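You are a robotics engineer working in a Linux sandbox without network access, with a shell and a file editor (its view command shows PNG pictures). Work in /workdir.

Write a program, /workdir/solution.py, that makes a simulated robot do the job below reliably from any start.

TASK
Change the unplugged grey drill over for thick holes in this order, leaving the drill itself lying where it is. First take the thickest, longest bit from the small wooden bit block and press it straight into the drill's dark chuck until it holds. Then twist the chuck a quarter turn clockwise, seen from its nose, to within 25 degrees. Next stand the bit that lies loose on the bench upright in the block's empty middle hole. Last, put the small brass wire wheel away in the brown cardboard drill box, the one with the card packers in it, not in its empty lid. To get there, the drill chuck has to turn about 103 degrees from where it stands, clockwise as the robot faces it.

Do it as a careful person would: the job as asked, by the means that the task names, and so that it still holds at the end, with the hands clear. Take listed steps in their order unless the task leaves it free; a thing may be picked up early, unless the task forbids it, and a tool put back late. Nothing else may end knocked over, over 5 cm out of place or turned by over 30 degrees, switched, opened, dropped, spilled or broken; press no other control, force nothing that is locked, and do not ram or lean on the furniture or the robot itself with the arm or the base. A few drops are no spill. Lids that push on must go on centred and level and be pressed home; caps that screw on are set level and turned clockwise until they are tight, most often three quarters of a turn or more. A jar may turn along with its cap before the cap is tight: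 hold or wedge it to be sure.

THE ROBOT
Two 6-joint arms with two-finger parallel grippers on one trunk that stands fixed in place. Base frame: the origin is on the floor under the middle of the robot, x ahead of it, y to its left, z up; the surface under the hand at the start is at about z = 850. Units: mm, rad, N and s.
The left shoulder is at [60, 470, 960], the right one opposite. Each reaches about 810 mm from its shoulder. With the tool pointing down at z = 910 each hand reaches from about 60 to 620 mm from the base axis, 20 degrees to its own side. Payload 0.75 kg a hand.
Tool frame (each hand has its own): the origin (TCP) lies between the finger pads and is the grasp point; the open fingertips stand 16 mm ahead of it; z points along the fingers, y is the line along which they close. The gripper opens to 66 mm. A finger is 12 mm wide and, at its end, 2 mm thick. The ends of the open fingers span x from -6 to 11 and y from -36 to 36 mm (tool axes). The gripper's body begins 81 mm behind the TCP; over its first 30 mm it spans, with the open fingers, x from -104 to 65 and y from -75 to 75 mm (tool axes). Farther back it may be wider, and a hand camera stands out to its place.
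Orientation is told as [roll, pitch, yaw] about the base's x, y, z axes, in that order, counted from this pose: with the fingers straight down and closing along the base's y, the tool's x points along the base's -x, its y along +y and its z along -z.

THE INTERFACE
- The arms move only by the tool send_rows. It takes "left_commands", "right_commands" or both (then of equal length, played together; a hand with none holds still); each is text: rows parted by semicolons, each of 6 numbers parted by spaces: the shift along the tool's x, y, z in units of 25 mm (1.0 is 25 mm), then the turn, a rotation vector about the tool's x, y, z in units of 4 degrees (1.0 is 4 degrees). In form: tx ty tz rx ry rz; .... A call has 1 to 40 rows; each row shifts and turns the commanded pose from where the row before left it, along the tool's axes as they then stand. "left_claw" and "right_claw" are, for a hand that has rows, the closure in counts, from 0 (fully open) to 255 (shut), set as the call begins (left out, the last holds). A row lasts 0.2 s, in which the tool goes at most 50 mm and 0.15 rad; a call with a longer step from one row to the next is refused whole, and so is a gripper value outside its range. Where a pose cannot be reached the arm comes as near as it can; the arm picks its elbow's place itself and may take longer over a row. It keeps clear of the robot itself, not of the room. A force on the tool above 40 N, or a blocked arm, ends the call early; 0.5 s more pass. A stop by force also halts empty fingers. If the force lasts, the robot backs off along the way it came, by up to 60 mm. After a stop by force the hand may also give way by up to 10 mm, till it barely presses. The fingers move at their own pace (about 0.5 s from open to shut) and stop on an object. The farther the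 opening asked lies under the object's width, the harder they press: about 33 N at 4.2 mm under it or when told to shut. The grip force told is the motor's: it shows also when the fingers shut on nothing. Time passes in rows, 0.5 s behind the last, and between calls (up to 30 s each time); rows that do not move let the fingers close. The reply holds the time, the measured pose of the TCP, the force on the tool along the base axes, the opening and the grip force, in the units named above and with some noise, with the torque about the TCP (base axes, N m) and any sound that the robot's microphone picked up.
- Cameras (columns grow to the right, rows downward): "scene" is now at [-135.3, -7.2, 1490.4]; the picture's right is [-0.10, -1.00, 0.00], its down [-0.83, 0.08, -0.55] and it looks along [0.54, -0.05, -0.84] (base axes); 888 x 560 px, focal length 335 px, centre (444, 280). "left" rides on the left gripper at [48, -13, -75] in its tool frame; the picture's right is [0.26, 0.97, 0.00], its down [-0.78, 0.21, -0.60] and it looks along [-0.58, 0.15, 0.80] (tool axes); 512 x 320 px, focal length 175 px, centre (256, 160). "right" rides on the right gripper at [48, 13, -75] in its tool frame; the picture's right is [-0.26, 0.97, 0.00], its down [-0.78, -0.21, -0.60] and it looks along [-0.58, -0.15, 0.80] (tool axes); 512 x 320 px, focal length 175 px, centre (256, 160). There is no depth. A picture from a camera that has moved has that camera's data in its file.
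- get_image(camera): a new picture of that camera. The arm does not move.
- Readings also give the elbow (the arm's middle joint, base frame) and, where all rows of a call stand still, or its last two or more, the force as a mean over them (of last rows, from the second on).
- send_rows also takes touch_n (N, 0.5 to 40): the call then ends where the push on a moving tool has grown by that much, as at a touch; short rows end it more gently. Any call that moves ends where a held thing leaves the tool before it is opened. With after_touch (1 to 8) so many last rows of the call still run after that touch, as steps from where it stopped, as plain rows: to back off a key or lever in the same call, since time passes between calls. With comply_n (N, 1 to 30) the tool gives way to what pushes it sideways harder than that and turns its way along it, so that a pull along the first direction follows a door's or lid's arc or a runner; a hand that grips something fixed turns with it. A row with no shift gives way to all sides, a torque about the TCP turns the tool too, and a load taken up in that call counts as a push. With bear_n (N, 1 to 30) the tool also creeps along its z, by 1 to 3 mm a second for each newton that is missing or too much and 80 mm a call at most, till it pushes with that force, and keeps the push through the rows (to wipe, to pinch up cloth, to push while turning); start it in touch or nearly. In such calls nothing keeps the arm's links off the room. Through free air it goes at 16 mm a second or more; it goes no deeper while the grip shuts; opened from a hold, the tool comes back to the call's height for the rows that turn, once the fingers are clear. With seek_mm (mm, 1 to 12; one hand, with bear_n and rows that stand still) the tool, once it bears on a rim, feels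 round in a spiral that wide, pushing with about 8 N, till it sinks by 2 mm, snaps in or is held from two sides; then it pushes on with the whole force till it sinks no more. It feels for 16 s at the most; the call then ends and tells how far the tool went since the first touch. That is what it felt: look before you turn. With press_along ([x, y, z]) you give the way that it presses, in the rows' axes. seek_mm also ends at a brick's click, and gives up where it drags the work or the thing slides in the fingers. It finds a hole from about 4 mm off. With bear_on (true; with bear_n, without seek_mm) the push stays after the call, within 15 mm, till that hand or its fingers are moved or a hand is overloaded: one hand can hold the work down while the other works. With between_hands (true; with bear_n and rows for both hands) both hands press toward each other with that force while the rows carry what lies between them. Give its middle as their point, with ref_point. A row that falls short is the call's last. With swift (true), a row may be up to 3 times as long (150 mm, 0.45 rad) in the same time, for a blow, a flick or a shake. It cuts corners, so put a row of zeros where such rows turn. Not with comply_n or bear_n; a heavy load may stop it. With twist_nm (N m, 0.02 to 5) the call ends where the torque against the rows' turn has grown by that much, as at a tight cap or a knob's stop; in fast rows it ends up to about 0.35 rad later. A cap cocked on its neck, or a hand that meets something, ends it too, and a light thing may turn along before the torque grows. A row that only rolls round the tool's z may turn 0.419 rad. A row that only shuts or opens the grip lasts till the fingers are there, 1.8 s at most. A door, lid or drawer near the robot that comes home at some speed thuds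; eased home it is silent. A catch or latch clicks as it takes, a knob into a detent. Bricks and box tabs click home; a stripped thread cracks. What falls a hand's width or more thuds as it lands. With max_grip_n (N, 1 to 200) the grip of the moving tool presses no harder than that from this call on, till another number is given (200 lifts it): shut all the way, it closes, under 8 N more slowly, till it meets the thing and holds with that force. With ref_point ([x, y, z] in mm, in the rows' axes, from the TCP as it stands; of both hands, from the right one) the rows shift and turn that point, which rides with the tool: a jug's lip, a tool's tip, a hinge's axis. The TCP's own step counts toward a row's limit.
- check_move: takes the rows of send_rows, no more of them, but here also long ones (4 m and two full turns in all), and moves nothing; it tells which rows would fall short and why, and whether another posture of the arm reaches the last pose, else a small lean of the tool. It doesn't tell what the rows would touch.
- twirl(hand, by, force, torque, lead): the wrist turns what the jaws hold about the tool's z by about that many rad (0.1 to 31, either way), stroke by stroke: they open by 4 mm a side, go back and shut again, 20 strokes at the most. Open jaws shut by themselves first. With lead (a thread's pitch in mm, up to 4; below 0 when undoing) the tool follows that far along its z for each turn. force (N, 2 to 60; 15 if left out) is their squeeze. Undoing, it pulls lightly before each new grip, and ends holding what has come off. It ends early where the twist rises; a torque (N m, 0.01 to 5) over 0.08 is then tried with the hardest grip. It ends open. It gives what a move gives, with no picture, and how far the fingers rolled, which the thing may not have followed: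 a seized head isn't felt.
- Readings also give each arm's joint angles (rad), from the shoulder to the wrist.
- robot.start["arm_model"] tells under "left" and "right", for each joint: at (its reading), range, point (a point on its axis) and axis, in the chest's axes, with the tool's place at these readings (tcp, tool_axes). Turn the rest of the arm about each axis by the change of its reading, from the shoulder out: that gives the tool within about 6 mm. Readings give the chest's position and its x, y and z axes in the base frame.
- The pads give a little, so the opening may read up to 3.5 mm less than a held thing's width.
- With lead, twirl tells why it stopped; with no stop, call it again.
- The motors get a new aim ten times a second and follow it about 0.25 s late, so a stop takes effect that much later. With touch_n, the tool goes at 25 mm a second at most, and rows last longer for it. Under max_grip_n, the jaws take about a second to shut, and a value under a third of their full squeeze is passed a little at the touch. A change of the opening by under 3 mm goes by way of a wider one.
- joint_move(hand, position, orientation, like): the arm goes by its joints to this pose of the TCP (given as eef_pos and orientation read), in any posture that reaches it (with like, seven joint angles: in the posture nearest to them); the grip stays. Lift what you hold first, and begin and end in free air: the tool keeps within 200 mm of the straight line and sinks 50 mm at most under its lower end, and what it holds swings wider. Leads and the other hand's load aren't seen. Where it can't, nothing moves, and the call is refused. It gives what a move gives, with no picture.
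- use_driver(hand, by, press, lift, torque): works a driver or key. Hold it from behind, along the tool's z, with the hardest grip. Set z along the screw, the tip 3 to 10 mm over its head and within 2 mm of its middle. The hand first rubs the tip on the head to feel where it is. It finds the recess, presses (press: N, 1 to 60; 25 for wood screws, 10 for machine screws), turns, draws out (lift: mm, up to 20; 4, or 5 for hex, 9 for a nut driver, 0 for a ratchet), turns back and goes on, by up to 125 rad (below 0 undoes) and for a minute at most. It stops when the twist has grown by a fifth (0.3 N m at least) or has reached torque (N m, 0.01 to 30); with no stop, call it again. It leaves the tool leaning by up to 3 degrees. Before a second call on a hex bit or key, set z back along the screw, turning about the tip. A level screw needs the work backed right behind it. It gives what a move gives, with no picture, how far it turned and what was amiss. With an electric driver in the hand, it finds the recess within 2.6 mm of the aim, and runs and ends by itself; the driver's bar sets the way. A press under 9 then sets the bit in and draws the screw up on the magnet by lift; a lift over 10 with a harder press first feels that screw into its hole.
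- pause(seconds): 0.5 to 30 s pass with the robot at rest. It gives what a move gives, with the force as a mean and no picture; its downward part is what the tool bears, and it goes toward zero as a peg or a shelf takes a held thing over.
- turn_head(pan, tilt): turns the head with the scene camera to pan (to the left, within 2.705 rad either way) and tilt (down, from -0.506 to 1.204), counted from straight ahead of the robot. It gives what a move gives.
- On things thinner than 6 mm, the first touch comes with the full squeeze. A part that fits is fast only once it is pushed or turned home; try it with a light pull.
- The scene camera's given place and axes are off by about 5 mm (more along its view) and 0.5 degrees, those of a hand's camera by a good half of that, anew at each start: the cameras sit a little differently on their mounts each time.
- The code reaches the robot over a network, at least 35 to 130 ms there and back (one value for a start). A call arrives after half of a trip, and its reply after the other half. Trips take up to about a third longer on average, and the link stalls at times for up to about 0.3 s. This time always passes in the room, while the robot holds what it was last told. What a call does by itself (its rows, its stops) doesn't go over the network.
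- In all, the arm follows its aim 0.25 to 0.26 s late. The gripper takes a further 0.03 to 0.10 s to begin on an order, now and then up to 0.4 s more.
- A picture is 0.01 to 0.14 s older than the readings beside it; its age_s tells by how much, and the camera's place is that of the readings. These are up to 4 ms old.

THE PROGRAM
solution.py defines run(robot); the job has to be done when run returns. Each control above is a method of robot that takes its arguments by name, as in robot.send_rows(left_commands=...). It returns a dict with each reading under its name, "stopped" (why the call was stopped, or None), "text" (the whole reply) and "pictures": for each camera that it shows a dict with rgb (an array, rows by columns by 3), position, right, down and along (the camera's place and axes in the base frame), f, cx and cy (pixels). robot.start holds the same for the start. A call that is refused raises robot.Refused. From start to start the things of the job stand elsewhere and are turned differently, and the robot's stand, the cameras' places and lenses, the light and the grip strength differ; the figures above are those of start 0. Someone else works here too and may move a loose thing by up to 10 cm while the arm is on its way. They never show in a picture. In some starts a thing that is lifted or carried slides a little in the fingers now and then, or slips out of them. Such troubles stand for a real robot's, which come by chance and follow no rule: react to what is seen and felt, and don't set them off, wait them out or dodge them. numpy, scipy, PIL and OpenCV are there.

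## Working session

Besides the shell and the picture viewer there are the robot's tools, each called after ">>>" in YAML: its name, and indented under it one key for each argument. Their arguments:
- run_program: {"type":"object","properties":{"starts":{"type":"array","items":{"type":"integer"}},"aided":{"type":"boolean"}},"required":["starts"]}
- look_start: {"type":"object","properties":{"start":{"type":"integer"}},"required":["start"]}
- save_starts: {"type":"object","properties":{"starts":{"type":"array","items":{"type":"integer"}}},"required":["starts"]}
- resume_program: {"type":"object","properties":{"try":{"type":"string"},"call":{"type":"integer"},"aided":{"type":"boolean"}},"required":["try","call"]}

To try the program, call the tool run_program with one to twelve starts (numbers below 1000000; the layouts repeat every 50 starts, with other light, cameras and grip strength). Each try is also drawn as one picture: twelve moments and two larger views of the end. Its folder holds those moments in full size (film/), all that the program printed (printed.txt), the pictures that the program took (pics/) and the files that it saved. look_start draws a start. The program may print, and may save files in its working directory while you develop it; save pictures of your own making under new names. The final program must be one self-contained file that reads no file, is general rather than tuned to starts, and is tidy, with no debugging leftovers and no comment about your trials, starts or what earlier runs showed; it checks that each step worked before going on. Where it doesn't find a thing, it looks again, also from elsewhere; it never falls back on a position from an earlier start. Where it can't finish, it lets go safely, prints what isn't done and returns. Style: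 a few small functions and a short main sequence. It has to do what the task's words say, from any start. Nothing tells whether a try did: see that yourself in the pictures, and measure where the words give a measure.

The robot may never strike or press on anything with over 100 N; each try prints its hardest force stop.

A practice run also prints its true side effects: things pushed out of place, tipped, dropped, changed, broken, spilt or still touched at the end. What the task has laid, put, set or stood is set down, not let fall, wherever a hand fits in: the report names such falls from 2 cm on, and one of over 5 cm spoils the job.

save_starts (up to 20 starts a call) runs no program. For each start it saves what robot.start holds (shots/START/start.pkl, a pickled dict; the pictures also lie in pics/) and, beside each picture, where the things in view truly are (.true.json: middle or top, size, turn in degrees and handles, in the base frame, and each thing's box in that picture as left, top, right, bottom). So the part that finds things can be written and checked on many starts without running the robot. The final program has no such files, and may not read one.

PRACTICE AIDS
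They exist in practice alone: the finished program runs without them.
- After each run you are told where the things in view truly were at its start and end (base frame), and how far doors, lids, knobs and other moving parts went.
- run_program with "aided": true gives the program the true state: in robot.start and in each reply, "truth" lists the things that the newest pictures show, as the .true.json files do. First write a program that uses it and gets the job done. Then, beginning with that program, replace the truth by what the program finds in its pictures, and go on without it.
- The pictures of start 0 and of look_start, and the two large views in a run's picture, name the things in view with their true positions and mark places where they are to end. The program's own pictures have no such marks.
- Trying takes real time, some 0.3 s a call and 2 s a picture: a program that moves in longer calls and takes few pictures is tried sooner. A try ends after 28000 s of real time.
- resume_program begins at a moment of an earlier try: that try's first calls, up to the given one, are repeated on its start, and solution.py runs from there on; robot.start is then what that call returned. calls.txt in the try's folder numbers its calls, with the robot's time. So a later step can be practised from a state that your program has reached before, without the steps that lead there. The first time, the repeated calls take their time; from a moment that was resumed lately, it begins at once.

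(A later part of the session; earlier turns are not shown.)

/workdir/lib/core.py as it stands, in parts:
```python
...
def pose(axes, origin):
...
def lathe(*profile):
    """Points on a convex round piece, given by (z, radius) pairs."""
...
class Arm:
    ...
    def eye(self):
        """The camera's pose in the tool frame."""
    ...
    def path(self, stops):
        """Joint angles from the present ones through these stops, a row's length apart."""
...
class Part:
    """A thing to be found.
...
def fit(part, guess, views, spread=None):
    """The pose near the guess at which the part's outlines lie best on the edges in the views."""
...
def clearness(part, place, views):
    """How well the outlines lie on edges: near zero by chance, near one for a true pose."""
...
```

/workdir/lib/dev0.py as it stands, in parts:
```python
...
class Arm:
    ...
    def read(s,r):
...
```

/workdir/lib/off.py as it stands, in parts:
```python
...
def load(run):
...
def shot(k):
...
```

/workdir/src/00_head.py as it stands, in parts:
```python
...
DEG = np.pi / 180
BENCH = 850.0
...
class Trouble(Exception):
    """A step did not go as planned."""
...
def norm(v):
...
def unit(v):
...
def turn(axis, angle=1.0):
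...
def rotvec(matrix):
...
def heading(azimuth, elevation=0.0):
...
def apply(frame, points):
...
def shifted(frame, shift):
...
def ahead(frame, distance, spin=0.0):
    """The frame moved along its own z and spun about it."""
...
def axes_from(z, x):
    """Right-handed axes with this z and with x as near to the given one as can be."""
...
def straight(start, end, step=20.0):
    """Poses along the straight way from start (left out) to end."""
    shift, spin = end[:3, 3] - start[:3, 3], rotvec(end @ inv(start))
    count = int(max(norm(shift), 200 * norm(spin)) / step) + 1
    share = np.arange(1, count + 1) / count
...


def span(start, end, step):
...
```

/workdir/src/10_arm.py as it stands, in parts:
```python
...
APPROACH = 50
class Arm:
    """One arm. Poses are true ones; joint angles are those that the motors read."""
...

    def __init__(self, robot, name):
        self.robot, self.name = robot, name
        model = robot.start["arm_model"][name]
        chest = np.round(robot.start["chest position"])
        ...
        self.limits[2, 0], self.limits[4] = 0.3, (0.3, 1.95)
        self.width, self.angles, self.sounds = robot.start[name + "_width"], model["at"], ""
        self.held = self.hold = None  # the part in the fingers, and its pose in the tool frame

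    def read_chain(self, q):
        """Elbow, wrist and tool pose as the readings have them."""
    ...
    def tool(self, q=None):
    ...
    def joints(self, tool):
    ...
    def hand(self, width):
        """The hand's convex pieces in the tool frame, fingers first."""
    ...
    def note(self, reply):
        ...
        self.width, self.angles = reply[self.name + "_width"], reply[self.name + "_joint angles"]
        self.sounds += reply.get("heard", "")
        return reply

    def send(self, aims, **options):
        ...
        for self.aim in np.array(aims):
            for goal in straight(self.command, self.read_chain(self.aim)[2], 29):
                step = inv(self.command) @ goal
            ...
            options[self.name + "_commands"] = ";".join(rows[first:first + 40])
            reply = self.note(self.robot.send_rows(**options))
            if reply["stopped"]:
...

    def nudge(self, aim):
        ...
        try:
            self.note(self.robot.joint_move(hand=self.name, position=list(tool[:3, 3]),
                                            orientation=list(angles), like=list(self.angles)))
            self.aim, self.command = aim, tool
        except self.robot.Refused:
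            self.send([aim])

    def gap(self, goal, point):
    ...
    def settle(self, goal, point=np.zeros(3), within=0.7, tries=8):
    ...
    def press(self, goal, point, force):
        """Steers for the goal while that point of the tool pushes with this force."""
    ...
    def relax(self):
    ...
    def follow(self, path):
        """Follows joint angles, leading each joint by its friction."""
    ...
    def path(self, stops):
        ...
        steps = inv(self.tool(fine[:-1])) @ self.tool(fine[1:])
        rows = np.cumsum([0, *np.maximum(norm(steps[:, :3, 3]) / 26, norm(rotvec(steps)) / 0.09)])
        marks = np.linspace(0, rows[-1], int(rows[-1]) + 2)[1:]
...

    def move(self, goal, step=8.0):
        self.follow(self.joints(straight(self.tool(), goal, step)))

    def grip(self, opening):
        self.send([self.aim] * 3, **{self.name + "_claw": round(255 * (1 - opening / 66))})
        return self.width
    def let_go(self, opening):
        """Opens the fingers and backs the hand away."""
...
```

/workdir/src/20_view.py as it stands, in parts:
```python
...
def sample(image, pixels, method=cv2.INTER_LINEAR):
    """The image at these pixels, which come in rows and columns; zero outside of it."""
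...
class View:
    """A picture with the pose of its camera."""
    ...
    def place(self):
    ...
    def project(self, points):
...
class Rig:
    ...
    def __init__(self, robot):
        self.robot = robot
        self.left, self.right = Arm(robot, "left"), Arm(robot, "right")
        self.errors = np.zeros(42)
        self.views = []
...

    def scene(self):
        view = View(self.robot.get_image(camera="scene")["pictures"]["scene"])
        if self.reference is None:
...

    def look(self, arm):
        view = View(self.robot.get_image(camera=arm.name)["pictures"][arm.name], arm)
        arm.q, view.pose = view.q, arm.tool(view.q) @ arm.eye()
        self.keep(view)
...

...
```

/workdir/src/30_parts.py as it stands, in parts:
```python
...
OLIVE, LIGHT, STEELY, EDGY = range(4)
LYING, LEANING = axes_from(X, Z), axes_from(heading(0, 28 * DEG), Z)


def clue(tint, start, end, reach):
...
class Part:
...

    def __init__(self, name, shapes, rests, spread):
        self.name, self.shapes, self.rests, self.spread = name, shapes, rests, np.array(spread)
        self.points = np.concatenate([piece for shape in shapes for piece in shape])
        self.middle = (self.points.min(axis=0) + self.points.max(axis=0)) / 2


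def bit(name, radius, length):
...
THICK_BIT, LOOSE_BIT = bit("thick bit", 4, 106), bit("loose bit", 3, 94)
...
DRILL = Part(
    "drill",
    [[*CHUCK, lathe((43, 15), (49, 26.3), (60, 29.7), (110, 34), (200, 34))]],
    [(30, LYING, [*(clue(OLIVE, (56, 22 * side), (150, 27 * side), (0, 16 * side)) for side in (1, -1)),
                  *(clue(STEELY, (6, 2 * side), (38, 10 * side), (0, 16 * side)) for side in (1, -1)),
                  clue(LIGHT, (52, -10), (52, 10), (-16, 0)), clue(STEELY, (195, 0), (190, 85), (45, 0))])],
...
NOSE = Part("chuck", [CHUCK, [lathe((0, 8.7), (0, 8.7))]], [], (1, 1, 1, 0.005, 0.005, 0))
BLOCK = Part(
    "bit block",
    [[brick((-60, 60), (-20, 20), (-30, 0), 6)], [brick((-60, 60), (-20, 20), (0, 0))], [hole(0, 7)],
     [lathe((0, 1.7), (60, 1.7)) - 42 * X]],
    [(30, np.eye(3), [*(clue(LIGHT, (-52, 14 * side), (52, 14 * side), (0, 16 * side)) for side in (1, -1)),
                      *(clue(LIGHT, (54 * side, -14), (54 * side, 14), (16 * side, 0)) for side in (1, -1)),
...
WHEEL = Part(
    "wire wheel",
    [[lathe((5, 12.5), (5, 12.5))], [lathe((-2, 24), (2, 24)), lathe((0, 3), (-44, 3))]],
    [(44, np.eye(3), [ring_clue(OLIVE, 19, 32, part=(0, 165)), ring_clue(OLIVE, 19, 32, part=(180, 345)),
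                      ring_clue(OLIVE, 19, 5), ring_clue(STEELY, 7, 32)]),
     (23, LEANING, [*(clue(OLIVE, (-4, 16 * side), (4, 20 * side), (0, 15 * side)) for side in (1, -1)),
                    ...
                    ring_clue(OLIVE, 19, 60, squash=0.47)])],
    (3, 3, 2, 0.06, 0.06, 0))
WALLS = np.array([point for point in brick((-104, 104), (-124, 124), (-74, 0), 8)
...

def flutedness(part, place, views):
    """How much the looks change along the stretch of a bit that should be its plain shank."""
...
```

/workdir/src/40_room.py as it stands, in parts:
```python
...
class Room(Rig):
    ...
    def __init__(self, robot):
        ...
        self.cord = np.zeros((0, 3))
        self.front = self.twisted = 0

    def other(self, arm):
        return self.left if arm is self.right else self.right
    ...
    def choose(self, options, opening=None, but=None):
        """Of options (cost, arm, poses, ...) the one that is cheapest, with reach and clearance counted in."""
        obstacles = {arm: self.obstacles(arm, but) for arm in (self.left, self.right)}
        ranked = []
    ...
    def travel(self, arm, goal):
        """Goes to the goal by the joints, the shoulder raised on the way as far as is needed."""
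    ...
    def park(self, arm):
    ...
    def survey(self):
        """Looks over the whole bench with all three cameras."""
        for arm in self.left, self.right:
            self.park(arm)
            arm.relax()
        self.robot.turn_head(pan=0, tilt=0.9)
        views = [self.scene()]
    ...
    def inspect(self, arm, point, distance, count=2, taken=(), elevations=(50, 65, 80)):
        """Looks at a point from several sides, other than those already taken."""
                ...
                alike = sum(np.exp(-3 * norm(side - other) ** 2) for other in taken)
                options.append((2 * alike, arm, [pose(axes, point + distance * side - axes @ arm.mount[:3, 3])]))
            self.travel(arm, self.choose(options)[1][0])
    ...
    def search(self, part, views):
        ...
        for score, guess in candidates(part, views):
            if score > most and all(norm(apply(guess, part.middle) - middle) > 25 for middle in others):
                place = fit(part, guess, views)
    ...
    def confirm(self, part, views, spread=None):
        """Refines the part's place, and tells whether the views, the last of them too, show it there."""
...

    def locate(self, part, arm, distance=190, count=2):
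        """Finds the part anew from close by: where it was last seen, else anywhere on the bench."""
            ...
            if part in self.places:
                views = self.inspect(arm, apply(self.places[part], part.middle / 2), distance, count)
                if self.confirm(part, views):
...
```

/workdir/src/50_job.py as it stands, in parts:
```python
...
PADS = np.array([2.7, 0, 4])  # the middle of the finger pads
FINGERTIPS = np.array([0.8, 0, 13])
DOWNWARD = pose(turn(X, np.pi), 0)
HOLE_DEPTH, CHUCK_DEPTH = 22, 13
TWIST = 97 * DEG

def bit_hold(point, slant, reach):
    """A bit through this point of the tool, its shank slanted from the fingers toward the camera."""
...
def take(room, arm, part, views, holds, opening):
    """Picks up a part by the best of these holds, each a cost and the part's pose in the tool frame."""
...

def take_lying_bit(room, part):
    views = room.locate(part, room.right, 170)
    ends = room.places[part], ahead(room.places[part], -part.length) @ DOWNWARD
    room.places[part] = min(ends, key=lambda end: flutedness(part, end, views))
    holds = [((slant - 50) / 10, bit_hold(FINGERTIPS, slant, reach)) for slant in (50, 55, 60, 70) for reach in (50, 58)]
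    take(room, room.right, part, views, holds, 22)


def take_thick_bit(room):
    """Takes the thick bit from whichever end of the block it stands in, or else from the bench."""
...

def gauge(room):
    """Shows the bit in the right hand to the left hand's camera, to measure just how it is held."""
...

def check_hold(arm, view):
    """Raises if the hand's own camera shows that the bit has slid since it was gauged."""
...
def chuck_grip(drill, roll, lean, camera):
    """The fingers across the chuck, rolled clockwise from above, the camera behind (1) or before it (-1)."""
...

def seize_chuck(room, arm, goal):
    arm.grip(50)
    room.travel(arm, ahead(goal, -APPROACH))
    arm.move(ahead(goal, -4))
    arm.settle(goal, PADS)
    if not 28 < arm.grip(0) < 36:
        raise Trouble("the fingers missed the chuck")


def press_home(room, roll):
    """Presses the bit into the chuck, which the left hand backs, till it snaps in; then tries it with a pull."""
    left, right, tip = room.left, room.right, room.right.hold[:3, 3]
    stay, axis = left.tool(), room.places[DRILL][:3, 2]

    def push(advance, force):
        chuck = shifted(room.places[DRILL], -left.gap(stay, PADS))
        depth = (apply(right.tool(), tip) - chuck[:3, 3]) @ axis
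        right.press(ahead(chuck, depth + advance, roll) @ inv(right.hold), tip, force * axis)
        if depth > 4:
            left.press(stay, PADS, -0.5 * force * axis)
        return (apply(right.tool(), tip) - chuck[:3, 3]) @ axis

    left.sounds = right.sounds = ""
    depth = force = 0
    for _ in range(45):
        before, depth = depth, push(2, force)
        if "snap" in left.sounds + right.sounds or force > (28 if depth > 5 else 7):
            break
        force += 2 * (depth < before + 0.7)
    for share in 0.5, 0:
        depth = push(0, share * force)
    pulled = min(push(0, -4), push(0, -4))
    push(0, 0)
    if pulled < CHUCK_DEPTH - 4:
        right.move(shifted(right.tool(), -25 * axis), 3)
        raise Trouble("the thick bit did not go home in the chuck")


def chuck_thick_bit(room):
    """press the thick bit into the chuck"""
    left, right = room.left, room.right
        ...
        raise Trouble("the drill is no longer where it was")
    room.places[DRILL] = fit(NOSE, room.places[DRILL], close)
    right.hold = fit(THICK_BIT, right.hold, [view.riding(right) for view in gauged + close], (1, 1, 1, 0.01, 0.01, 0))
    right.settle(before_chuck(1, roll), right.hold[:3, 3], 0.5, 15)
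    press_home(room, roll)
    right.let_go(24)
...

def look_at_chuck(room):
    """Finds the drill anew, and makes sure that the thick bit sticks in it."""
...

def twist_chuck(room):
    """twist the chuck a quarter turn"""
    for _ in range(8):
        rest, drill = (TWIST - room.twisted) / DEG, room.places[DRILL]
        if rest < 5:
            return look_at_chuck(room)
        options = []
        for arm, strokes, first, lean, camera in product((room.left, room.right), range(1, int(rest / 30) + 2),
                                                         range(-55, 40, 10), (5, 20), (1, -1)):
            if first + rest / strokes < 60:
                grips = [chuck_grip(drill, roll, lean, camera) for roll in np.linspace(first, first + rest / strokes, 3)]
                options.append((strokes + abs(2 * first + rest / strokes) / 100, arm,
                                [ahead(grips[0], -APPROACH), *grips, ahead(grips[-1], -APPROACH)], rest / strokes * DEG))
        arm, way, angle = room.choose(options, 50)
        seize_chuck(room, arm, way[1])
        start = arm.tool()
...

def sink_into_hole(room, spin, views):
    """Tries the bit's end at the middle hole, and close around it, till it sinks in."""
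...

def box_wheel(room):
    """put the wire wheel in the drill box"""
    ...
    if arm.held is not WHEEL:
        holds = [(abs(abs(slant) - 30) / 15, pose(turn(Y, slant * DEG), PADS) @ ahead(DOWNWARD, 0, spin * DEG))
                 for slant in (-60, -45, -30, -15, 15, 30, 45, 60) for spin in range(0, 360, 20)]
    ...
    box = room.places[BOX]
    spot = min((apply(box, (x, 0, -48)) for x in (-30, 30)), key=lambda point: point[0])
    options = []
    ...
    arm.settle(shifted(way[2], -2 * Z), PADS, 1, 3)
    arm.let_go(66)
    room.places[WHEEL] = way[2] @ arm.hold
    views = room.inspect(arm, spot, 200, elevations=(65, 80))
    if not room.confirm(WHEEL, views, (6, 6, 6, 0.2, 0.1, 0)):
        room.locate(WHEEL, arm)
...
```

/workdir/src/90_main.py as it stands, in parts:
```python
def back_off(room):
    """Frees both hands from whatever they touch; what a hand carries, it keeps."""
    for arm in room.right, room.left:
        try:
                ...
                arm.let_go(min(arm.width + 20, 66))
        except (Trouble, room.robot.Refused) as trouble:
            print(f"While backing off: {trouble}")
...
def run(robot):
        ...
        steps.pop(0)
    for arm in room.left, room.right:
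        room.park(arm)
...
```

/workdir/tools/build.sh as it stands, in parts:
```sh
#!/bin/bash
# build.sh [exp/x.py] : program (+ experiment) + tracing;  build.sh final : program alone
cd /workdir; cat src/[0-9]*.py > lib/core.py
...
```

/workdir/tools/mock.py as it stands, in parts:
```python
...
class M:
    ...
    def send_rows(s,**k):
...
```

View /workdir/view/a.png

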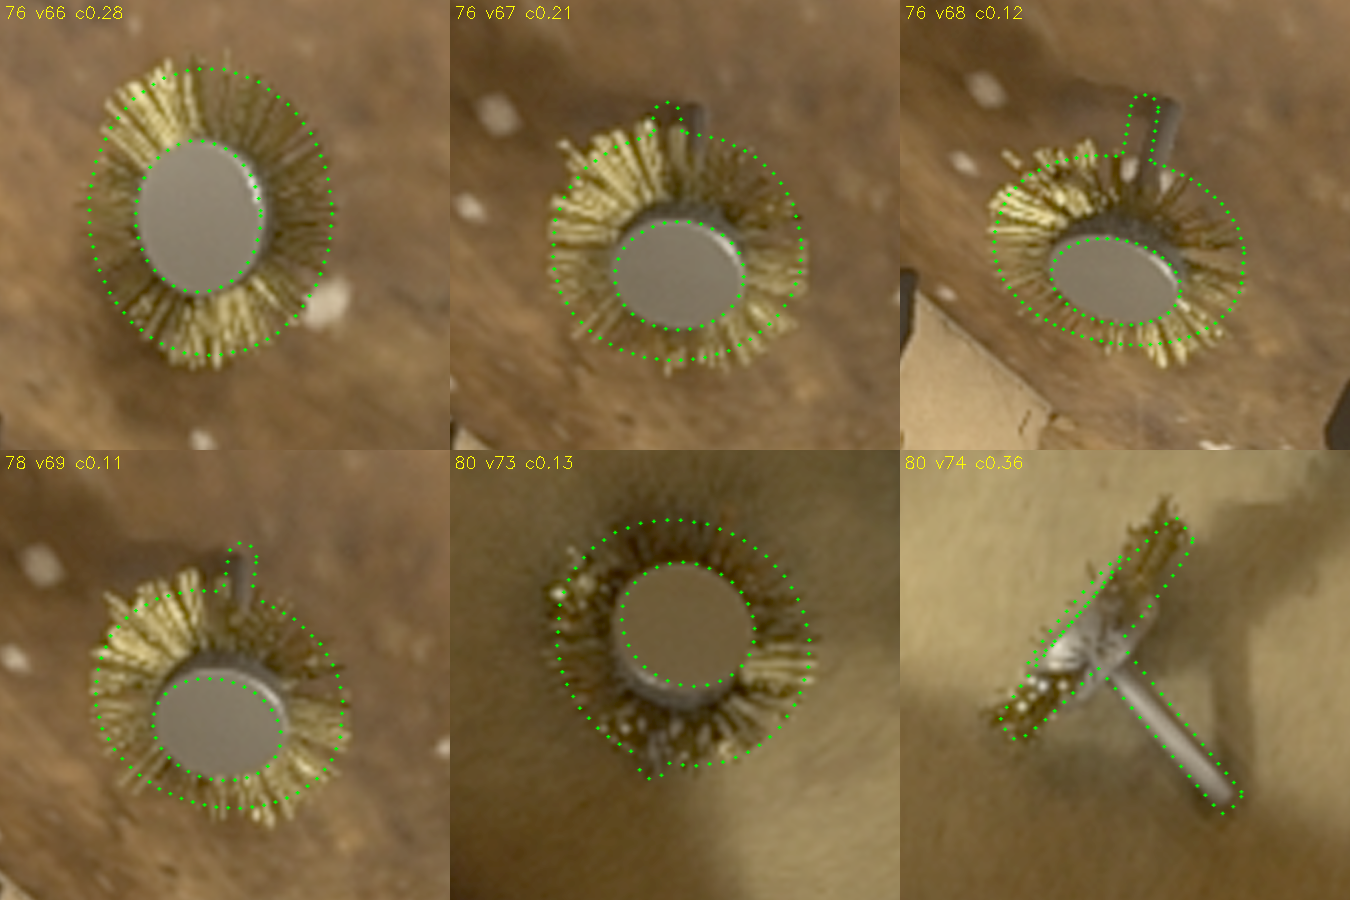

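```bash
cd /workdir; cat > /tmp/a.py <<'E'
import sys;sys.path.insert(0,'/workdir/lib')
from off import *
sets=[]
for run,ks in(('020_start0',(76,78)),('020_start2',(47,))):
    R,D=load(run);F=D['extra']['fits']
    sets.append((pose(np.eye(3),F[ks[-1]]['result'][:3,3]*[1,1,0]+894*Z),[R.views[i] for k in ks for i in F[k]['ids']]))
for r in (11.5,12,12.5,13):
    P=Part('w',[[lathe((4,r),(4,r))]],[],(2,2,1.5,.003,.003,0))
    print(r,[(lambda p:(p[:3,3].round(1),np.array([clearness(P,p,[v]) for v in V])))(fit(P,g,V)) for g,V in sets])
P0=Part('w',[[lathe((4,12.5),(4,12.5))]],[],(2,2,1.5,.003,.003,0));G=[fit(P0,g,V) for g,V in sets]
for z in (2,1,0,-1,-3):
    print(z,[np.array([clearness(Part('w',[[lathe((4,12.5),(z,r))]],[],0),g,V) for r in(12.5,13,13.5,14,14.5)]) for g,(_,V) in zip(G,sets)])
E
python3 /tmp/a.py | sed -e 's/array//g'
```

```text
11.5 [(([394.1, 199.3, 894.5]), ([0.23, 0.2 , 0.24, 0.17, 0.25, 0.21], dtype=float32)), (([248.2, 141.1, 893.2]), ([0.31, 0.18, 0.45], dtype=float32))]
12 [(([393.7, 199.6, 894. ]), ([0.3 , 0.29, 0.29, 0.26, 0.31, 0.27], dtype=float32)), (([247.8, 141.6, 893.2]), ([0.39, 0.33, 0.59], dtype=float32))]
12.5 [(([393.6, 200. , 893.6]), ([0.41, 0.39, 0.39, 0.35, 0.46, 0.48], dtype=float32)), (([247.2, 142. , 892.9]), ([0.59, 0.52, 1.02], dtype=float32))]
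13 [(([393. , 200.2, 893. ]), ([0.62, 0.62, 0.66, 0.57, 0.7 , 0.88], dtype=float32)), (([246.7, 142. , 892.8]), ([1.  , 0.67, 1.3 ], dtype=float32))]
2 [([0.59, 0.57, 0.56, 0.48, 0.34], dtype=float32), ([0.61, 0.53, 0.52, 0.54, 0.44], dtype=float32)]
1 [([0.51, 0.53, 0.54, 0.53, 0.46], dtype=float32), ([0.51, 0.56, 0.62, 0.6 , 0.51], dtype=float32)]
0 [([0.51, 0.55, 0.56, 0.6 , 0.54], dtype=float32), ([0.5 , 0.61, 0.71, 0.59, 0.48], dtype=float32)]
-1 [([0.54, 0.6 , 0.6 , 0.61, 0.54], dtype=float32), ([0.58, 0.71, 0.65, 0.54, 0.46], dtype=float32)]
-3 [([0.59, 0.62, 0.58, 0.51, 0.48], dtype=float32), ([0.63, 0.6 , 0.59, 0.5 , 0.46], dtype=float32)]
```

```bash
cd /workdir; sed -i '/^for r in (11.5/,$d' /tmp/a.py; cat >> /tmp/a.py <<'E'
for r,z,r2 in ((13.3,0,0),(13.6,0,0),(14,0,0),(13.5,0,13.7),(13.5,-2,13.7),(13.5,-4,13.7),(13.5,-1,14)):
    P=Part('w',[[lathe((3.5,r),(3.5,r))]]+([[lathe((3.5,r),(z,r2))]] if r2 else []),[],(2,2,1.5,.003,.003,0))
    print(r,z,r2,[(lambda p:(p[:3,3].round(1),np.array([clearness(P,p,[v]) for v in V],float)))(fit(P,g,V)) for g,V in sets])
E
python3 /tmp/a.py | sed -e 's/array//g'; cat tools/find.py
```

```text
13.3 0 0 [(([393.1, 200.4, 893.4]), ([0.69, 0.68, 0.72, 0.62, 0.7 , 1.05])), (([246.6, 141.9, 893.3]), ([0.8 , 0.6 , 0.98]))]
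13.6 0 0 [(([393.1, 200.6, 893.3]), ([0.65, 0.63, 0.69, 0.58, 0.57, 0.85])), (([246.2, 142.5, 893.3]), ([0.55, 0.36, 0.75]))]
14 0 0 [(([393.6, 201. , 892.9]), ([0.57, 0.51, 0.56, 0.44, 0.37, 0.51])), (([245.7, 142.7, 893.2]), ([0.57, 0.29, 0.51]))]
13.5 0 13.7 [(([393.1, 200.3, 893.3]), ([0.7 , 0.63, 0.6 , 0.56, 0.7 , 0.89])), (([246.9, 141.9, 892.6]), ([0.65, 0.55, 0.57]))]
13.5 -2 13.7 [(([393.2, 200.6, 893.3]), ([0.67, 0.66, 0.63, 0.57, 0.62, 0.86])), (([246.9, 142. , 892.6]), ([0.58, 0.52, 0.54]))]
13.5 -4 13.7 [(([393.2, 200.4, 893.4]), ([0.6 , 0.61, 0.59, 0.54, 0.63, 0.83])), (([246.3, 142.3, 893.1]), ([0.58, 0.44, 0.59]))]
13.5 -1 14 [(([393.2, 200.5, 893.4]), ([0.65, 0.64, 0.66, 0.58, 0.6 , 0.81])), (([246.3, 142.3, 893.1]), ([0.55, 0.48, 0.58]))]
import sys,time;sys.path.insert(0,'/workdir/lib')
from off import *
np.set_printoptions(precision=1)
ims=[]
for r in sys.argv[1:]:
  rig,D=load(r);T=D.get('truth0') or D['truth'];V=rig.views[:11 if '019'<r<'020' else 15]
  for part,n,c,rad in ((DRILL,'drill chuck nose',9.5*Z,60),(BLOCK,'drill bit block',-15*Z,80),(LOOSE_BIT,'medium drill bit',-47*Z,60),(WHEEL,'wire wheel',-20*Z,50),(BOX,'cardboard drill box',-37*Z,200)):
    C=candidates(part,V,3);t=time.time();F=[fit(part,p,V) for s,p in C];Q=[clearness(part,p,V) for p in F]
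    print(r,part.name,'%.1fs'%(time.time()-t),*['| %.2f %.2f %s %.1f'%(s,q,(apply(p,c)-T[n]['centre']),np.arctan2(*(p[1::-1,0]+p[1::-1,2]))/DEG-T[n]['yaw']) for (s,_),p,q in zip(C,F,Q)])
    p=F[np.argmax(Q)]
    W=sorted(V,key=lambda v:-len(profiles(part,p,v)[0]))[:4]
    ims+=[crop(v,apply(p,c),rad,380,.7,[(apply(p,outline(part,p,v)[0]),(0,255,0))]) for v in W]
sheet(ims[:20],4)
```

```bash
cd /workdir; cat > lib/ed.py <<'E'
def sub(f,a,b):
    f='/workdir/'+f;s=open(f).read(); assert s.count(a)==1,(f,a,s.count(a)); open(f,'w').write(s.replace(a,b))
def between(f,a,z,b):
    f='/workdir/'+f;s=open(f).read(); assert s.count(a)==1,(f,a,s.count(a)); i=s.index(a); j=s.index(z,i+1) if z else len(s); open(f,'w').write(s[:i]+b+s[j:])
E
python3 - <<'E'
import sys;sys.path.insert(0,'/workdir/lib')
from ed import *
A='src/10_arm.py'
sub('src/00_head.py',"200 * norm(spin)","300 * norm(spin)")
sub(A,"self.read_chain(self.aim)[2], 29)","self.read_chain(self.aim)[2], 44)")
sub(A,"/ 26, norm(rotvec(steps)) / 0.09","/ 32, norm(rotvec(steps)) / 0.125")
sub(A,'''    def __init__(self, robot, name):
        self.robot, self.name = robot, name
        model''','''    def __init__(self, robot, name, call):
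        self.name, self.call = name, call
        model''')
sub(A,'''        self.width, self.angles, self.sounds = robot.start[name + "_width"], model["at"], ""
''','''        self.width, self.angles = robot.start[name + "_width"], model["at"]
''')
sub(A,'''        self.sounds += reply.get("heard", "")
        return reply
''','')
sub(A,"reply = self.note(self.robot.send_rows(**options))",'reply = self.call("send_rows", **options)')
sub(A,'''            self.note(self.robot.joint_move(hand=self.name, position=list(tool[:3, 3]),
                                            orientation=list(angles), like=list(self.angles)))
            self.aim, self.command = aim, tool
        except self.robot.Refused:
''','''            self.call("joint_move", hand=self.name, position=list(tool[:3, 3]), orientation=list(angles),
                      like=list(self.angles))
            self.aim, self.command = aim, tool
        except Trouble:
''')
V='src/20_view.py'
sub(V,'''        self.robot = robot
        self.left, self.right = Arm(robot, "left"), Arm(robot, "right")
''','''        self.robot, self.sounds = robot, ""
        self.arms = self.left, self.right = Arm(robot, "left", self.call), Arm(robot, "right", self.call)
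''')
sub(V,'''    def scene(self):
''','''    def call(self, control, **arguments):
        """Works a control, and notes the readings and sounds in its reply."""
        try:
            reply = getattr(self.robot, control)(**arguments)
        except self.robot.Refused as refusal:
            raise Trouble(refusal) from None
        for arm in self.arms:
            arm.note(reply)
        self.sounds += reply.get("heard", "")
        return reply

    def scene(self):
''')
sub(V,'''        view = View(self.robot.get_image(camera=arm.name)["pictures"][arm.name], arm)
''','''        self.call("pause", seconds=0.5)
        view = View(self.robot.get_image(camera=arm.name)["pictures"][arm.name], arm)
''')
sub(V,"for arm in (self.left, self.right)}","for arm in self.arms}")
P='src/30_parts.py'
sub(P,'''    """

    def __init__(self, name, shapes, rests, spread):''','''    fluff: convex pieces that take up room but show no edge.
    """

    def __init__(self, name, shapes, rests, spread, fluff=()):''')
sub(P,"for shape in shapes for piece in shape])","for shape in (*shapes, fluff) for piece in shape])")
sub(P,"[[lathe((5, 12.5), (5, 12.5))], [lathe((-2, 24), (2, 24)), lathe((0, 3), (-44, 3))]],","[[lathe((3, 13.2), (3, 13.2))], [lathe((3, 13.3), (-3, 13.3))]],")
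sub(P,"    (3, 3, 2, 0.06, 0.06, 0))","    (3, 3, 2, 0.04, 0.02, 0), [lathe((-2, 24), (2, 24)), lathe((0, 3), (-44, 3))])")
sub(P,"LYING, LEANING = axes_from(X, Z), axes_from(heading(0, 28 * DEG), Z)\n","LYING, LEANING = axes_from(X, Z), axes_from(heading(0, 28 * DEG), Z)\nREVERSED = pose(turn(X, np.pi), 0)\n")
between(P,"def flutedness",None,'''def right_way_round(part, place, views):
    """A bit's pose or its reverse: the one with the shank where the looks change less along the bit."""
    ends, unrest = (place, ahead(place, -part.length) @ REVERSED), np.zeros(2)
    for view in views:
        across = part.radius * unit(np.cross(place[:3, 2], place[:3, 3] - view.place))
        strips = [view.project(apply(end, span(-4 * Z, -26 * Z, 0.5)) + span(-across, across, 1)[:, None]) for end in ends]
        if all(sample(view.free, strip).min() > 0.5 for strip in strips):
            shades = np.array([sample(view.shades, strip) for strip in strips])
            unrest += norm(ndimage.gaussian_filter1d(shades, 4, axis=2, order=1)).mean(axis=(1, 2))
    if unrest.max() <= 1.2 * unrest.min():
        raise Trouble(f"the ends of the {part.name} cannot be told apart")
    return ends[unrest.argmin()]
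''')
R='src/40_room.py'
s=open('/workdir/'+R).read().replace("for arm in self.left, self.right:","for arm in self.arms:").replace("for arm in (self.left, self.right)","for arm in self.arms");open('/workdir/'+R,'w').write(s)
sub(R,'self.robot.turn_head(pan=0, tilt=0.9)','self.call("turn_head", pan=0, tilt=0.9)')
sub(R,"        self.front = self.twisted = 0\n","        self.front = self.twisted = 0\n        self.chance = np.random.default_rng(0)\n")
sub(R,"options.append((2 * alike, arm,","options.append((2 * alike + 0.2 * self.chance.random(), arm,")
sub(R,"def locate(self, part, arm, distance=190, count=2):","def locate(self, part, arm, distance=190, count=2):")
sub(R,"part.middle / 2)","part.middle)")
J='src/50_job.py'
s=open('/workdir/'+J).read().replace("DOWNWARD = pose(turn(X, np.pi), 0)\n","").replace("DOWNWARD","REVERSED").replace("(room.left, room.right)","room.arms");open('/workdir/'+J,'w').write(s)
sub(J,"TWIST = 97","TWIST = 99")
between(J,"def take_lying_bit","def take_thick_bit",'''def take_lying_bit(room, part):
    views = room.locate(part, room.right, 170)
    room.places[part] = right_way_round(part, room.places[part], views)
    holds = [(slant / 8, bit_hold(FINGERTIPS, slant, reach)) for slant, reach in ((50, 56), (50, 50), (60, 50), (70, 45))]
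    take(room, room.right, part, views, holds, 22)


''')
between(J,"def gauge","def check_hold",'''def side_look(room, count=1):
    """Looks at the end of the bit in the right hand with the left hand, from where the right cannot."""
    arm = room.right
    shank, eye = ahead(arm.tool() @ arm.hold, -10), (arm.tool() @ arm.eye())[:3, 3]
    axis, point = shank[:3, 2], shank[:3, 3]
    sight = axes_from(axis, eye - point)[:, 0]
    return room.inspect(room.left, point, 130, count, 2 * [sight, -sight, axis, -axis], (25, 40, 55))


def gauge(room):
    """Measures with both hands' cameras just how the bit sits in the right hand."""
    arm = room.right
    arm.relax()
    views = [room.look(arm), *side_look(room, 2)]
    riding = [view.riding(arm) for view in views]
    for spread in (5, 2, 8, 0.04, 0.1, 0), (1, 1, 2, 0.02, 0.02, 0):
        arm.hold = fit(arm.held, arm.hold, riding, spread)
    if clearness(arm.held, arm.hold, riding) < room.CLEAR:
        raise Trouble(f"the {arm.held.name} is not to be made out in the hand")
    return views


''')
between(J,"def seize_chuck","def look_at_chuck",'''def seize_chuck(room, arm, goal):
    arm.grip(50)
    room.travel(arm, ahead(goal, -APPROACH))
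    arm.move(ahead(goal, -3))
    arm.settle(goal, PADS, 1.2, 4)
    if not 28 < arm.grip(0) < 36:
        raise Trouble("the fingers missed the chuck")


def press_home(room, roll):
    """Presses the bit in till it snaps, the left camera watching that the drill stays; then tries it with a pull."""
    arm, tip, chuck = room.right, room.right.hold[:3, 3], room.places[DRILL]

    def push(advance, force):
        depth = apply(inv(chuck) @ arm.tool(), tip)[2]
        arm.press(ahead(chuck, depth + advance, roll) @ inv(arm.hold), tip, force * chuck[:3, 2])
        return apply(inv(chuck) @ arm.tool(), tip)[2]

    room.sounds, depth, force, slid = "", 0, 0, 0
    while "snap" not in room.sounds and force < (22 if depth > 5 else 7) and slid < 5 and depth < CHUCK_DEPTH + 12:
        before, depth = depth, push(2, force)
        force += 2 if depth < before + 0.7 else 0.2
        room.confirm(DRILL, [room.look(room.left)], (0.2, 1.5, 1.5, 0.01, 0.003, 0))
        slid = (inv(chuck) @ room.places[DRILL])[2, 3]
    push(0, 0)
    pulled = min(push(0, -3), push(0, -3)) - slid
    arm.relax()
    if pulled < CHUCK_DEPTH - (6 if "snap" in room.sounds else 0):
        arm.move(shifted(arm.tool(), -25 * chuck[:3, 2]), 3)
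        raise Trouble("the thick bit did not go home in the chuck")


def chuck_thick_bit(room):
    """press the thick bit into the chuck"""
    arm = room.right
    if arm.held is not THICK_BIT:
        take_thick_bit(room)
    views = room.locate(DRILL, room.left, 240, 1)

    def before_chuck(distance, roll):
        return ahead(room.places[DRILL], -distance, roll) @ inv(arm.hold)

    _, way, roll = room.choose([((roll - 0.5) ** 2, arm, [before_chuck(d, roll) for d in (25, 10, -CHUCK_DEPTH)], roll)
                                for roll in np.arange(0, 50, 5) * DEG])
    room.travel(arm, shifted(way[0], 20 * Z))
    if not room.confirm(DRILL, views + gauge(room), (1, 2, 2, 0.01, 0.01, 0)):
        raise Trouble("the drill is no longer where it was")
    arm.move(before_chuck(12, roll))
    arm.settle(before_chuck(8, roll), arm.hold[:3, 3], 1.5)
    arm.relax()
    close = [*side_look(room), room.look(arm)]
    check_hold(arm, close[1])
    if not room.confirm(NOSE, close, guess=room.places[DRILL]):
        raise Trouble("the drill is no longer where it was")
    arm.hold = fit(THICK_BIT, arm.hold, [view.riding(arm) for view in close], (0.7, 0.7, 1, 0.01, 0.01, 0))
    arm.settle(before_chuck(1, roll), arm.hold[:3, 3], 0.6, 12)
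    press_home(room, roll)
    arm.let_go(24)
    room.park(room.left)
    look_at_chuck(room)


''')
sub(J,'''    if not room.confirm(NOSE, close, guess=room.places[DRILL]):
        raise Trouble("the drill is no longer where it was")
''','''    room.places[DRILL] = fit(NOSE, room.places[DRILL], close)
    if clearness(NOSE, room.places[DRILL], close) < room.CLEAR:
        raise Trouble("the drill is no longer where it was")
''')
sub(J,"range(1, int(rest / 30) + 2)","range(1, max(round(rest / 25), 1) + 1)")
sub(J,"options.append((strokes + abs","options.append((2 * strokes + abs")
between(J,"def sink_into_hole","def box_wheel",'''def at_hole(room, way, depth, forward, lean):
    """The tool pose for the bit leaning to a corner of the middle hole, by the lowest point of its end."""
    corner, spin = way
    lowest = ahead(room.places[BLOCK], 0, corner) @ pose(turn(Y, lean * DEG), (forward, 0, -depth))
    return ahead(lowest @ shifted(REVERSED, -LOOSE_BIT.radius * X), 0, spin) @ inv(room.right.hold)


def sink_into_hole(room, way):
    """Dips the edge of the leaning bit into the hole and draws it to the corner, which centres it."""
    arm, tip = room.right, room.right.hold[:3, 3]
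    for start in 1, 3, -1.5:
        arm.settle(at_hole(room, way, -6, start, 20), tip, 1.5)
        view = room.look(arm)
        check_hold(arm, view)
        if not room.confirm(BLOCK, [view], (1.5, 1.5, 0.1, 0.001, 0.001, 0.02)):
            raise Trouble("the block is no longer where it was")
        arm.settle(at_hole(room, way, -2, start, 20), tip, 0.6, 10)
        for depth, forward in (2.5, start), (3, 3), (3.5, 5), (5, 7):
            arm.settle(at_hole(room, way, depth, forward, 20), tip, 1, 2)
        if arm.gap(at_hole(room, way, 3, 7, 20), tip)[2] > 0:
            return
    raise Trouble("the loose bit does not find the hole")


def stand_loose_bit(room):
    """stand the loose bit in the block's middle hole"""
    arm = room.right
    if arm.held is not LOOSE_BIT:
        take_lying_bit(room, LOOSE_BIT)
    shown = [(z / 50, arm, [ahead(pose(LYING, (room.front + x, y, BENCH + z)), 0, 30 * DEG) @ inv(arm.hold)])
             for x, y, z in product((120, 160), (-200, -140, -80), (50, 90, 130))]
    room.travel(arm, room.choose(shown)[1][0])
    gauge(room)
    room.park(room.left)
    room.locate(BLOCK, arm, 230)
    options = []
    for way in product(np.arange(45, 360, 90) * DEG, np.arange(0, 360, 15) * DEG):
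        tools = [at_hole(room, way, *stop) for stop in ((-35, 0, 20), (4, 6, 20), (HOLE_DEPTH - 3, 7, 0))]
        options.append((0, arm, [*tools, ahead(tools[-1], -APPROACH)], way))
    _, tools, way = room.choose(options, 20)
    room.travel(arm, tools[0])
    arm.move(at_hole(room, way, -9, 1, 20))
    sink_into_hole(room, way)
    for depth in 9, HOLE_DEPTH - 3:
        arm.move(at_hole(room, way, depth, 7, 0), 6)
    arm.settle(at_hole(room, way, HOLE_DEPTH - 3, 7, 0), arm.hold[:3, 3], 2, 3)
    arm.let_go(20)
    room.places[LOOSE_BIT] = ahead(room.places[BLOCK] @ REVERSED, HOLE_DEPTH)
    views = room.locate(BLOCK, arm, 230)
    room.places[LOOSE_BIT] = ahead(room.places[BLOCK] @ REVERSED, HOLE_DEPTH)
    if not room.confirm(LOOSE_BIT, views, (0.3, 0.3, 2, 0.03, 0.03, 0)):
        del room.places[LOOSE_BIT]
        raise Trouble("the loose bit does not stand in the block")


''')
sub(J,'''        holds = [(abs(abs(slant) - 30) / 15, pose''','''        holds = [(abs(slant - 35) / 25, pose''')
between(J,"    spot = min((apply(box","    arm.let_go(66)",'''    near = np.sign(-box[0, 0])
    options = []
    for x, yaw, (tilt, cost) in product((20, 40), range(0, 360, 15), ((60, 0), (45, 1), (1, 4))):
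        axes = axes_from(heading(yaw * DEG, (90 - tilt) * DEG), Z)
        spot = apply(box, (near * x, 0, -71 - (WHEEL.points @ axes[2]).min()))
        goal = pose(axes, spot) @ inv(arm.hold)
        options.append((cost, arm, [shifted(goal, 100 * Z), shifted(goal, 50 * Z), goal, ahead(goal, -APPROACH)], spot))
    _, way, spot = room.choose(options, 66)
    room.travel(arm, way[0])
    arm.move(shifted(way[2], 6 * Z))
    arm.settle(shifted(way[2], -Z), PADS, 1, 3)
''')
sub(J,"(6, 6, 6, 0.2, 0.1, 0)","(4, 8, 4, 0.2, 0.1, 0)")
M='src/90_main.py'
s=open('/workdir/'+M).read().replace("(Trouble, room.robot.Refused)","Trouble").replace("for arm in room.left, room.right:","for arm in room.arms:");open('/workdir/'+M,'w').write(s)
# move about a point of the tool
sub(A,'''    def move(self, goal, step=8.0):
        self.follow(self.joints(straight(self.tool(), goal, step)))
''','''    def move(self, goal, step=8.0):
        """Moves the tool, or what it holds, straight to where the goal has it."""
        hold = self.hold if self.held else np.eye(4)
        self.follow(self.joints(straight(self.tool() @ hold, goal @ hold, step) @ inv(hold)))
''')
E
sed -i "s/^G\['flutedness'\].*/G['right_way_round']=lambda p,g,V:g/; s/s.n==13/s.n==9/" tools/mock.py
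tools/build.sh; time timeout 500 python3 tools/mock.py 012_start16; grep -v -E "\] (press|fit#|settle|grip|let go)" /tmp/mock/out.txt | cut -c1-200 | sed -e 's/np.float64//g' -e 's/\( 99\)\{4,\}/ ../'| head -70
```

```text
[  59    73 cpu  25 v33] choose take right clear [21 21 45 41 43 99 69 99] q [ 0.54  0.7   1.24  0.85  1.23 -1.83] []
[  70    88 cpu  26 v35] choose chuck_thick_bit right clear [ 4  6 18 29 26 20 86 73  3] q [ 1.43  0.96  1.08 -1.04  1.11 -0.91] [(0.3490658503988659)]
[  70    88 cpu  26 v35] travel right clear [49 .. 49 11  3  4  2  1  1  1 20 15 11 24]
   [call 115 heard: snap]
[ 128   142 cpu  27 v50] DONE chuck_thick_bit thick [420 -97 911] -179.0 0 drill [371  20 877] 12.9  medium [ 316 -180  853] -90.0 90 drill [462 -95 865] -178.0 0 wire [256 264 874] 15.0 0
[ 128   142 cpu  28 v50] choose twist_chuck right clear [ 2  9 23 24 42 38 92 99] q [ 1.21  0.64  1.4  -0.75  0.65 -1.18] [0.43196898986859655]
[ 139   157 cpu  29 v51] choose twist_chuck right clear [ 2  9 23 24 42 38 92 99] q [ 1.21  0.64  1.4  -0.75  0.65 -1.18] [(0.4320743241577996)]
[ 150   171 cpu  29 v52] choose twist_chuck right clear [ 2  9 23 24 42 38 92 99] q [ 1.21  0.64  1.4  -0.75  0.65 -1.18] [(0.43228073292414076)]
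[ 161   185 cpu  30 v53] choose twist_chuck right clear [ 2  9 23 24 42 38 92 99] q [ 1.21  0.64  1.4  -0.75  0.65 -1.18] [(0.4322559000077837)]
[ 178   204 cpu  30 v56] DONE twist_chuck thick [420 -97 911] -179.0 0 drill [371  20 877] 12.9  medium [ 316 -180  853] -90.0 90 drill [462 -95 865] -178.0 0 wire [256 264 874] 15.0 0
[ 184   211 cpu  31 v58] choose take right clear [ 0  0 26 26 53 28 98 88] q [ 1.25  0.3   1.99 -1.03  0.83 -1.3 ] []
[ 192   222 cpu  31 v59] choose stand_loose_bit right clear [44 47 56 72 55 60 99 99 47] q [ 1.36  0.36  1.98 -1.43  0.57 -0.55] []
[ 209   249 cpu  32 v64] choose stand_loose_bit right clear [29 28 72 40 73 99 51 99  2] q [ 0.5   0.46  1.63  0.99  0.71 -1.64] []
[ 232   277 cpu  33 v67] DONE stand_loose_bit thick [420 -97 911] -179.0 0 drill [371  20 877] 12.9  medium [ 316 -180  853] -90.0 90 drill [462 -95 865] -178.0 0 wire [256 264 874] 15.0 0
[ 238   285 cpu  33 v69] choose take left clear [31 31 66 65 99 99 89 99] q [-1.07 -0.13  2.22  0.56  0.82 -1.14] []
[ 249   301 cpu  33 v71] choose box_wheel left clear [25 25 65 37 37 26 99 99  4] q [-0.38  0.77  0.97  0.21  1.21  2.49] []
[ 261   320 cpu  34 v73] DONE box_wheel thick [420 -97 911] -179.0 0 drill [371  20 877] 12.9  medium [ 316 -180  853] -90.0 90 drill [462 -95 865] -178.0 0 wire [256 264 874] 15.0 0
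The job is done.
[ 263   331 cpu  34 v73] END real 28 s
real	0m28.357s
user	0m33.507s
sys	0m0.470s
```

```bash
cd /workdir; python3 - <<'E'
import sys;sys.path.insert(0,'/workdir/lib')
from ed import *
J='src/50_job.py'
sub(J,'''    views = room.locate(DRILL, room.left, 240, 1)
''','''    views = room.locate(DRILL, room.left, 240, 1)
    room.park(room.left)
''')
sub(J,'''    arm.let_go(24)
    room.park(room.left)
''','''    room.park(room.left)
    arm.let_go(24)
''')
between(J,"def twist_chuck","        seize_chuck(room, arm, way[1])",'''def twist_chuck(room):
    """twist the chuck a quarter turn"""
    arm = room.right
    for _ in range(8):
        rest, drill = (TWIST - room.twisted) / DEG, room.places[DRILL]
        if rest < 5:
            return look_at_chuck(room)
        options = []
        for strokes, first, lean, camera in product(range(1, max(round(rest / 25), 1) + 1), range(-55, 40, 10), (5, 20), (1, -1)):
            if first + rest / strokes < 60:
                grips = [chuck_grip(drill, roll, lean, camera) for roll in np.linspace(first, first + rest / strokes, 3)]
                options.append((2 * strokes + abs(2 * first + rest / strokes) / 100, arm,
                                [ahead(grips[0], -APPROACH), *grips, ahead(grips[-1], -APPROACH)], rest / strokes * DEG))
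        _, way, angle = room.choose(options, 50)
''')
sub('src/90_main.py',"for arm in room.right, room.left:","for arm in room.arms:")
E
tools/build.sh; cat > /tmp/a.py <<'E'
import sys;sys.path.insert(0,'/workdir/lib')
from off import *
from collections import defaultdict
G=defaultdict(list)
for k in range(50):
    rig,T=shot(k)
    if 'drill chuck' in T: G[tuple(np.round(np.array(T['drill chuck']['centre'][:2])/6).astype(int)*6)].append(k)
    else: G[(0,0)].append(k)
for g in sorted(G):print([int(x) for x in g],G[g])
E
python3 /tmp/a.py; timeout 500 python3 tools/mock.py 012_start6; grep -E "Trying|travel|job|Error|END" /tmp/mock/out.txt | cut -c1-200
```

```text
[372, -72] [0, 10, 24, 28, 32, 45, 47]
[372, -24] [19, 22, 38]
[372, 18] [16]
[372, 24] [7, 15]
[384, -72] [1, 9, 30]
[384, -24] [6, 12]
[384, -18] [2, 13, 14, 17, 20, 34, 36, 39, 41, 42, 49]
[384, 30] [5, 18, 25, 29, 35, 43, 46]
[390, -72] [21]
[390, -24] [27]
[390, -18] [31]
[390, 30] [3, 8, 26]
[426, -24] [40, 44]
[438, -24] [4]
[438, -18] [11, 23, 33, 48]
[438, 30] [37]
[  71    97 cpu  22 v35] travel right clear [17 44 99 99 99 99 99 99 99 99 99 99 99 99 99 99 99 99 99 99 99 99 99 49 49 94 26 13]
[ 209   277 cpu  33 v64] travel right clear [99 99 99 99 99 99 99 99 99 99 45 21 13]
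The job is done.
[ 263   362 cpu  34 v73] END real 30 s
```

>>> run_program:
  starts: [16,4]
  aided: true

```text
start 16: the program ran to its end; ended at 584 s after 371 calls; force stops 4, the hardest at 40 N; side effects: none; picture: runs/021_start16/film.png
truly, at the start (base frame, mm): drill chuck nose middle [352.0, 26.0, 875.0], turned 95.0 degrees; drill chuck middle [371.0, 20.0, 877.0], turned to 12.9 degrees (shut 0.0, open 360.0); medium drill bit middle [316.0, -180.0, 853.0], turned -90.0 degrees; bit block slot top [462.0, -95.0, 857.0], turned -178.0 degrees; wire wheel middle [256.0, 264.0, 874.0], turned 15.0 degrees; cardboard drill box top [619.0, 310.0, 853.0], turned -85.0 degrees; thick drill bit middle [420.0, -97.0, 911.0], turned -179.0 degrees; drill bit block middle [462.0, -95.0, 865.0], turned -178.0 degrees; thin drill bit middle [503.0, -94.0, 899.0], turned -154.0 degrees; electric drill middle [482.0, 22.0, 892.0], turned -17.0 degrees; drill trigger middle [515.0, 25.0, 896.0], slid to -0.0 (shut 0.0, open 7.0); grey drill cord middle [545.0, 25.0, 911.0]; drill plug middle [584.0, -109.0, 872.0], turned -96.0 degrees
truly, at the end (base frame, mm): drill chuck nose middle [359.0, 37.0, 874.0], turned -91.0 degrees; drill chuck middle [379.0, 37.0, 876.0], turned to -94.5 degrees (shut 0.0, open 360.0); medium drill bit middle [458.0, -130.0, 874.0], turned -178.0 degrees; bit block slot top [462.0, -93.0, 857.0], turned -178.0 degrees; wire wheel middle [256.0, 264.0, 874.0], turned 15.0 degrees; cardboard drill box top [619.0, 310.0, 853.0], turned -85.0 degrees; cartridge fuse middle [384.0, -520.0, 857.0], turned -80.0 degrees; cartridge fuse middle [384.0, -595.0, 857.0], turned -105.0 degrees; gate battery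 middle [495.0, -640.0, 897.0], turned -87.0 degrees; wood chip middle [543.0, -395.0, 852.0], turned -120.0 degrees; inner bench outlet switch middle [625.0, -595.0, 1033.0], turned to 0.1 degrees (shut 0.0, open 48.0); cardboard box lid middle [598.0, 565.0, 926.0], turned -85.0 degrees; timber batten middle [300.0, 820.0, 870.0], turned -88.0 degrees; cardboard drill box middle [619.0, 310.0, 887.0], turned -85.0 degrees; outer bench outlet switch middle [625.0, -695.0, 1033.0], turned to 0.0 degrees (shut 0.0, open 48.0)
truly, parts that move: drill chuck turns from 0 (shut) to 360 (open) degrees: 12.9 at the start, -94.6 to 17.4 on the way, -94.5 at the end; drill trigger slides from 0 (shut) to 7 (open) mm: -0 at the start, -0 to 1.6 on the way, -0 at the end; inner bench outlet switch turns from 0 (shut) to 48 (open) degrees: 0 at the start, 0 to 0.1 on the way, 0.1 at the end; blue charger black clamp lever turns from 0 (shut) to 28 (open) degrees: -0 at the start, -0 to -0 on the way, -0 at the end; start key slides from 0 (shut) to 2 (open) mm: -0 at the start, -0 to -0 on the way, -0 at the end; rate key slides from 0 (shut) to 2 (open) mm: -0 at the start, -0 to -0 on the way, -0 at the end; blue charger red clamp lever turns from 0 (shut) to 28 (open) degrees: -0 at the start, -0 to -0 on the way, -0 at the end; outer bench outlet switch turns from 0 (shut) to 48 (open) degrees: 0 at the start, 0 to 0 on the way, 0 at the end

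start 4: the program ran to its end; ended at 562 s after 327 calls; force stops 0; side effects: none; picture: runs/021_start4/film.png
truly, at the start (base frame, mm): drill chuck nose middle [417.0, -20.0, 883.0], turned 90.0 degrees; drill chuck middle [437.0, -21.0, 883.0], turned to 1.1 degrees (shut 0.0, open 360.0); medium drill bit middle [366.0, -230.0, 853.0], turned -90.0 degrees; bit block slot top [519.0, -146.0, 857.0], turned 27.0 degrees; wire wheel middle [395.0, 93.0, 874.0], turned 5.0 degrees; cardboard drill box top [669.0, 260.0, 853.0], turned -85.0 degrees; thin drill bit middle [482.0, -165.0, 899.0], turned 27.0 degrees; thick drill bit middle [556.0, -127.0, 911.0], turned 27.0 degrees; drill bit block middle [519.0, -146.0, 865.0], turned 27.0 degrees; electric drill middle [544.0, 13.0, 877.0], turned 0.0 degrees; drill trigger middle [575.0, 26.0, 874.0], slid to -0.0 (shut 0.0, open 7.0); grey drill cord middle [586.0, -212.0, 894.0]; drill plug middle [634.0, -150.0, 871.0], turned -89.0 degrees
truly, at the end (base frame, mm): drill chuck nose middle [417.0, -20.0, 884.0], turned -91.0 degrees; drill chuck middle [438.0, -21.0, 884.0], turned to -99.2 degrees (shut 0.0, open 360.0); medium drill bit middle [518.0, -147.0, 905.0], turned 71.0 degrees; bit block slot top [516.0, -146.0, 857.0], turned 27.0 degrees; wire wheel middle [668.0, 261.0, 868.0], turned 91.0 degrees; cardboard drill box top [669.0, 260.0, 853.0], turned -85.0 degrees; cartridge fuse middle [434.0, -570.0, 857.0], turned -80.0 degrees; cartridge fuse middle [434.0, -645.0, 857.0], turned -105.0 degrees; card scrap middle [555.0, 389.0, 851.0], turned -70.0 degrees; timber batten middle [350.0, 770.0, 870.0], turned -88.0 degrees; thin drill bit middle [478.0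, -166.0, 899.0], turned 27.0 degrees; wood chip middle [593.0, -445.0, 852.0], turned -120.0 degrees; gate battery middle [545.0, -690.0, 897.0], turned -87.0 degrees; cardboard box lid middle [648.0, 515.0, 926.0], turned -85.0 degrees; grey drill cord middle [586.0, -212.0, 894.0]; drill bit block middle [516.0, -146.0, 865.0], turned 27.0 degrees
truly, parts that move: drill chuck turns from 0 (shut) to 360 (open) degrees: 1.1 at the start, -99.2 to 1.1 on the way, -99.2 at the end; drill trigger slides from 0 (shut) to 7 (open) mm: -0 at the start, -0 to -0 on the way, -0 at the end; inner bench outlet switch turns from 0 (shut) to 48 (open) degrees: 0 at the start, 0 to 0 on the way, 0 at the end; blue charger black clamp lever turns from 0 (shut) to 28 (open) degrees: -0 at the start, -0 to -0 on the way, -0 at the end; multimeter dial turns from 0 (shut) to 180 (open) degrees: 0 at the start, 0 to 0 on the way, 0 at the end; rate key slides from 0 (shut) to 2 (open) mm: -0 at the start, -0 to -0 on the way, -0 at the end; start key slides from 0 (shut) to 2 (open) mm: -0 at the start, -0 to -0 on the way, -0 at the end
```

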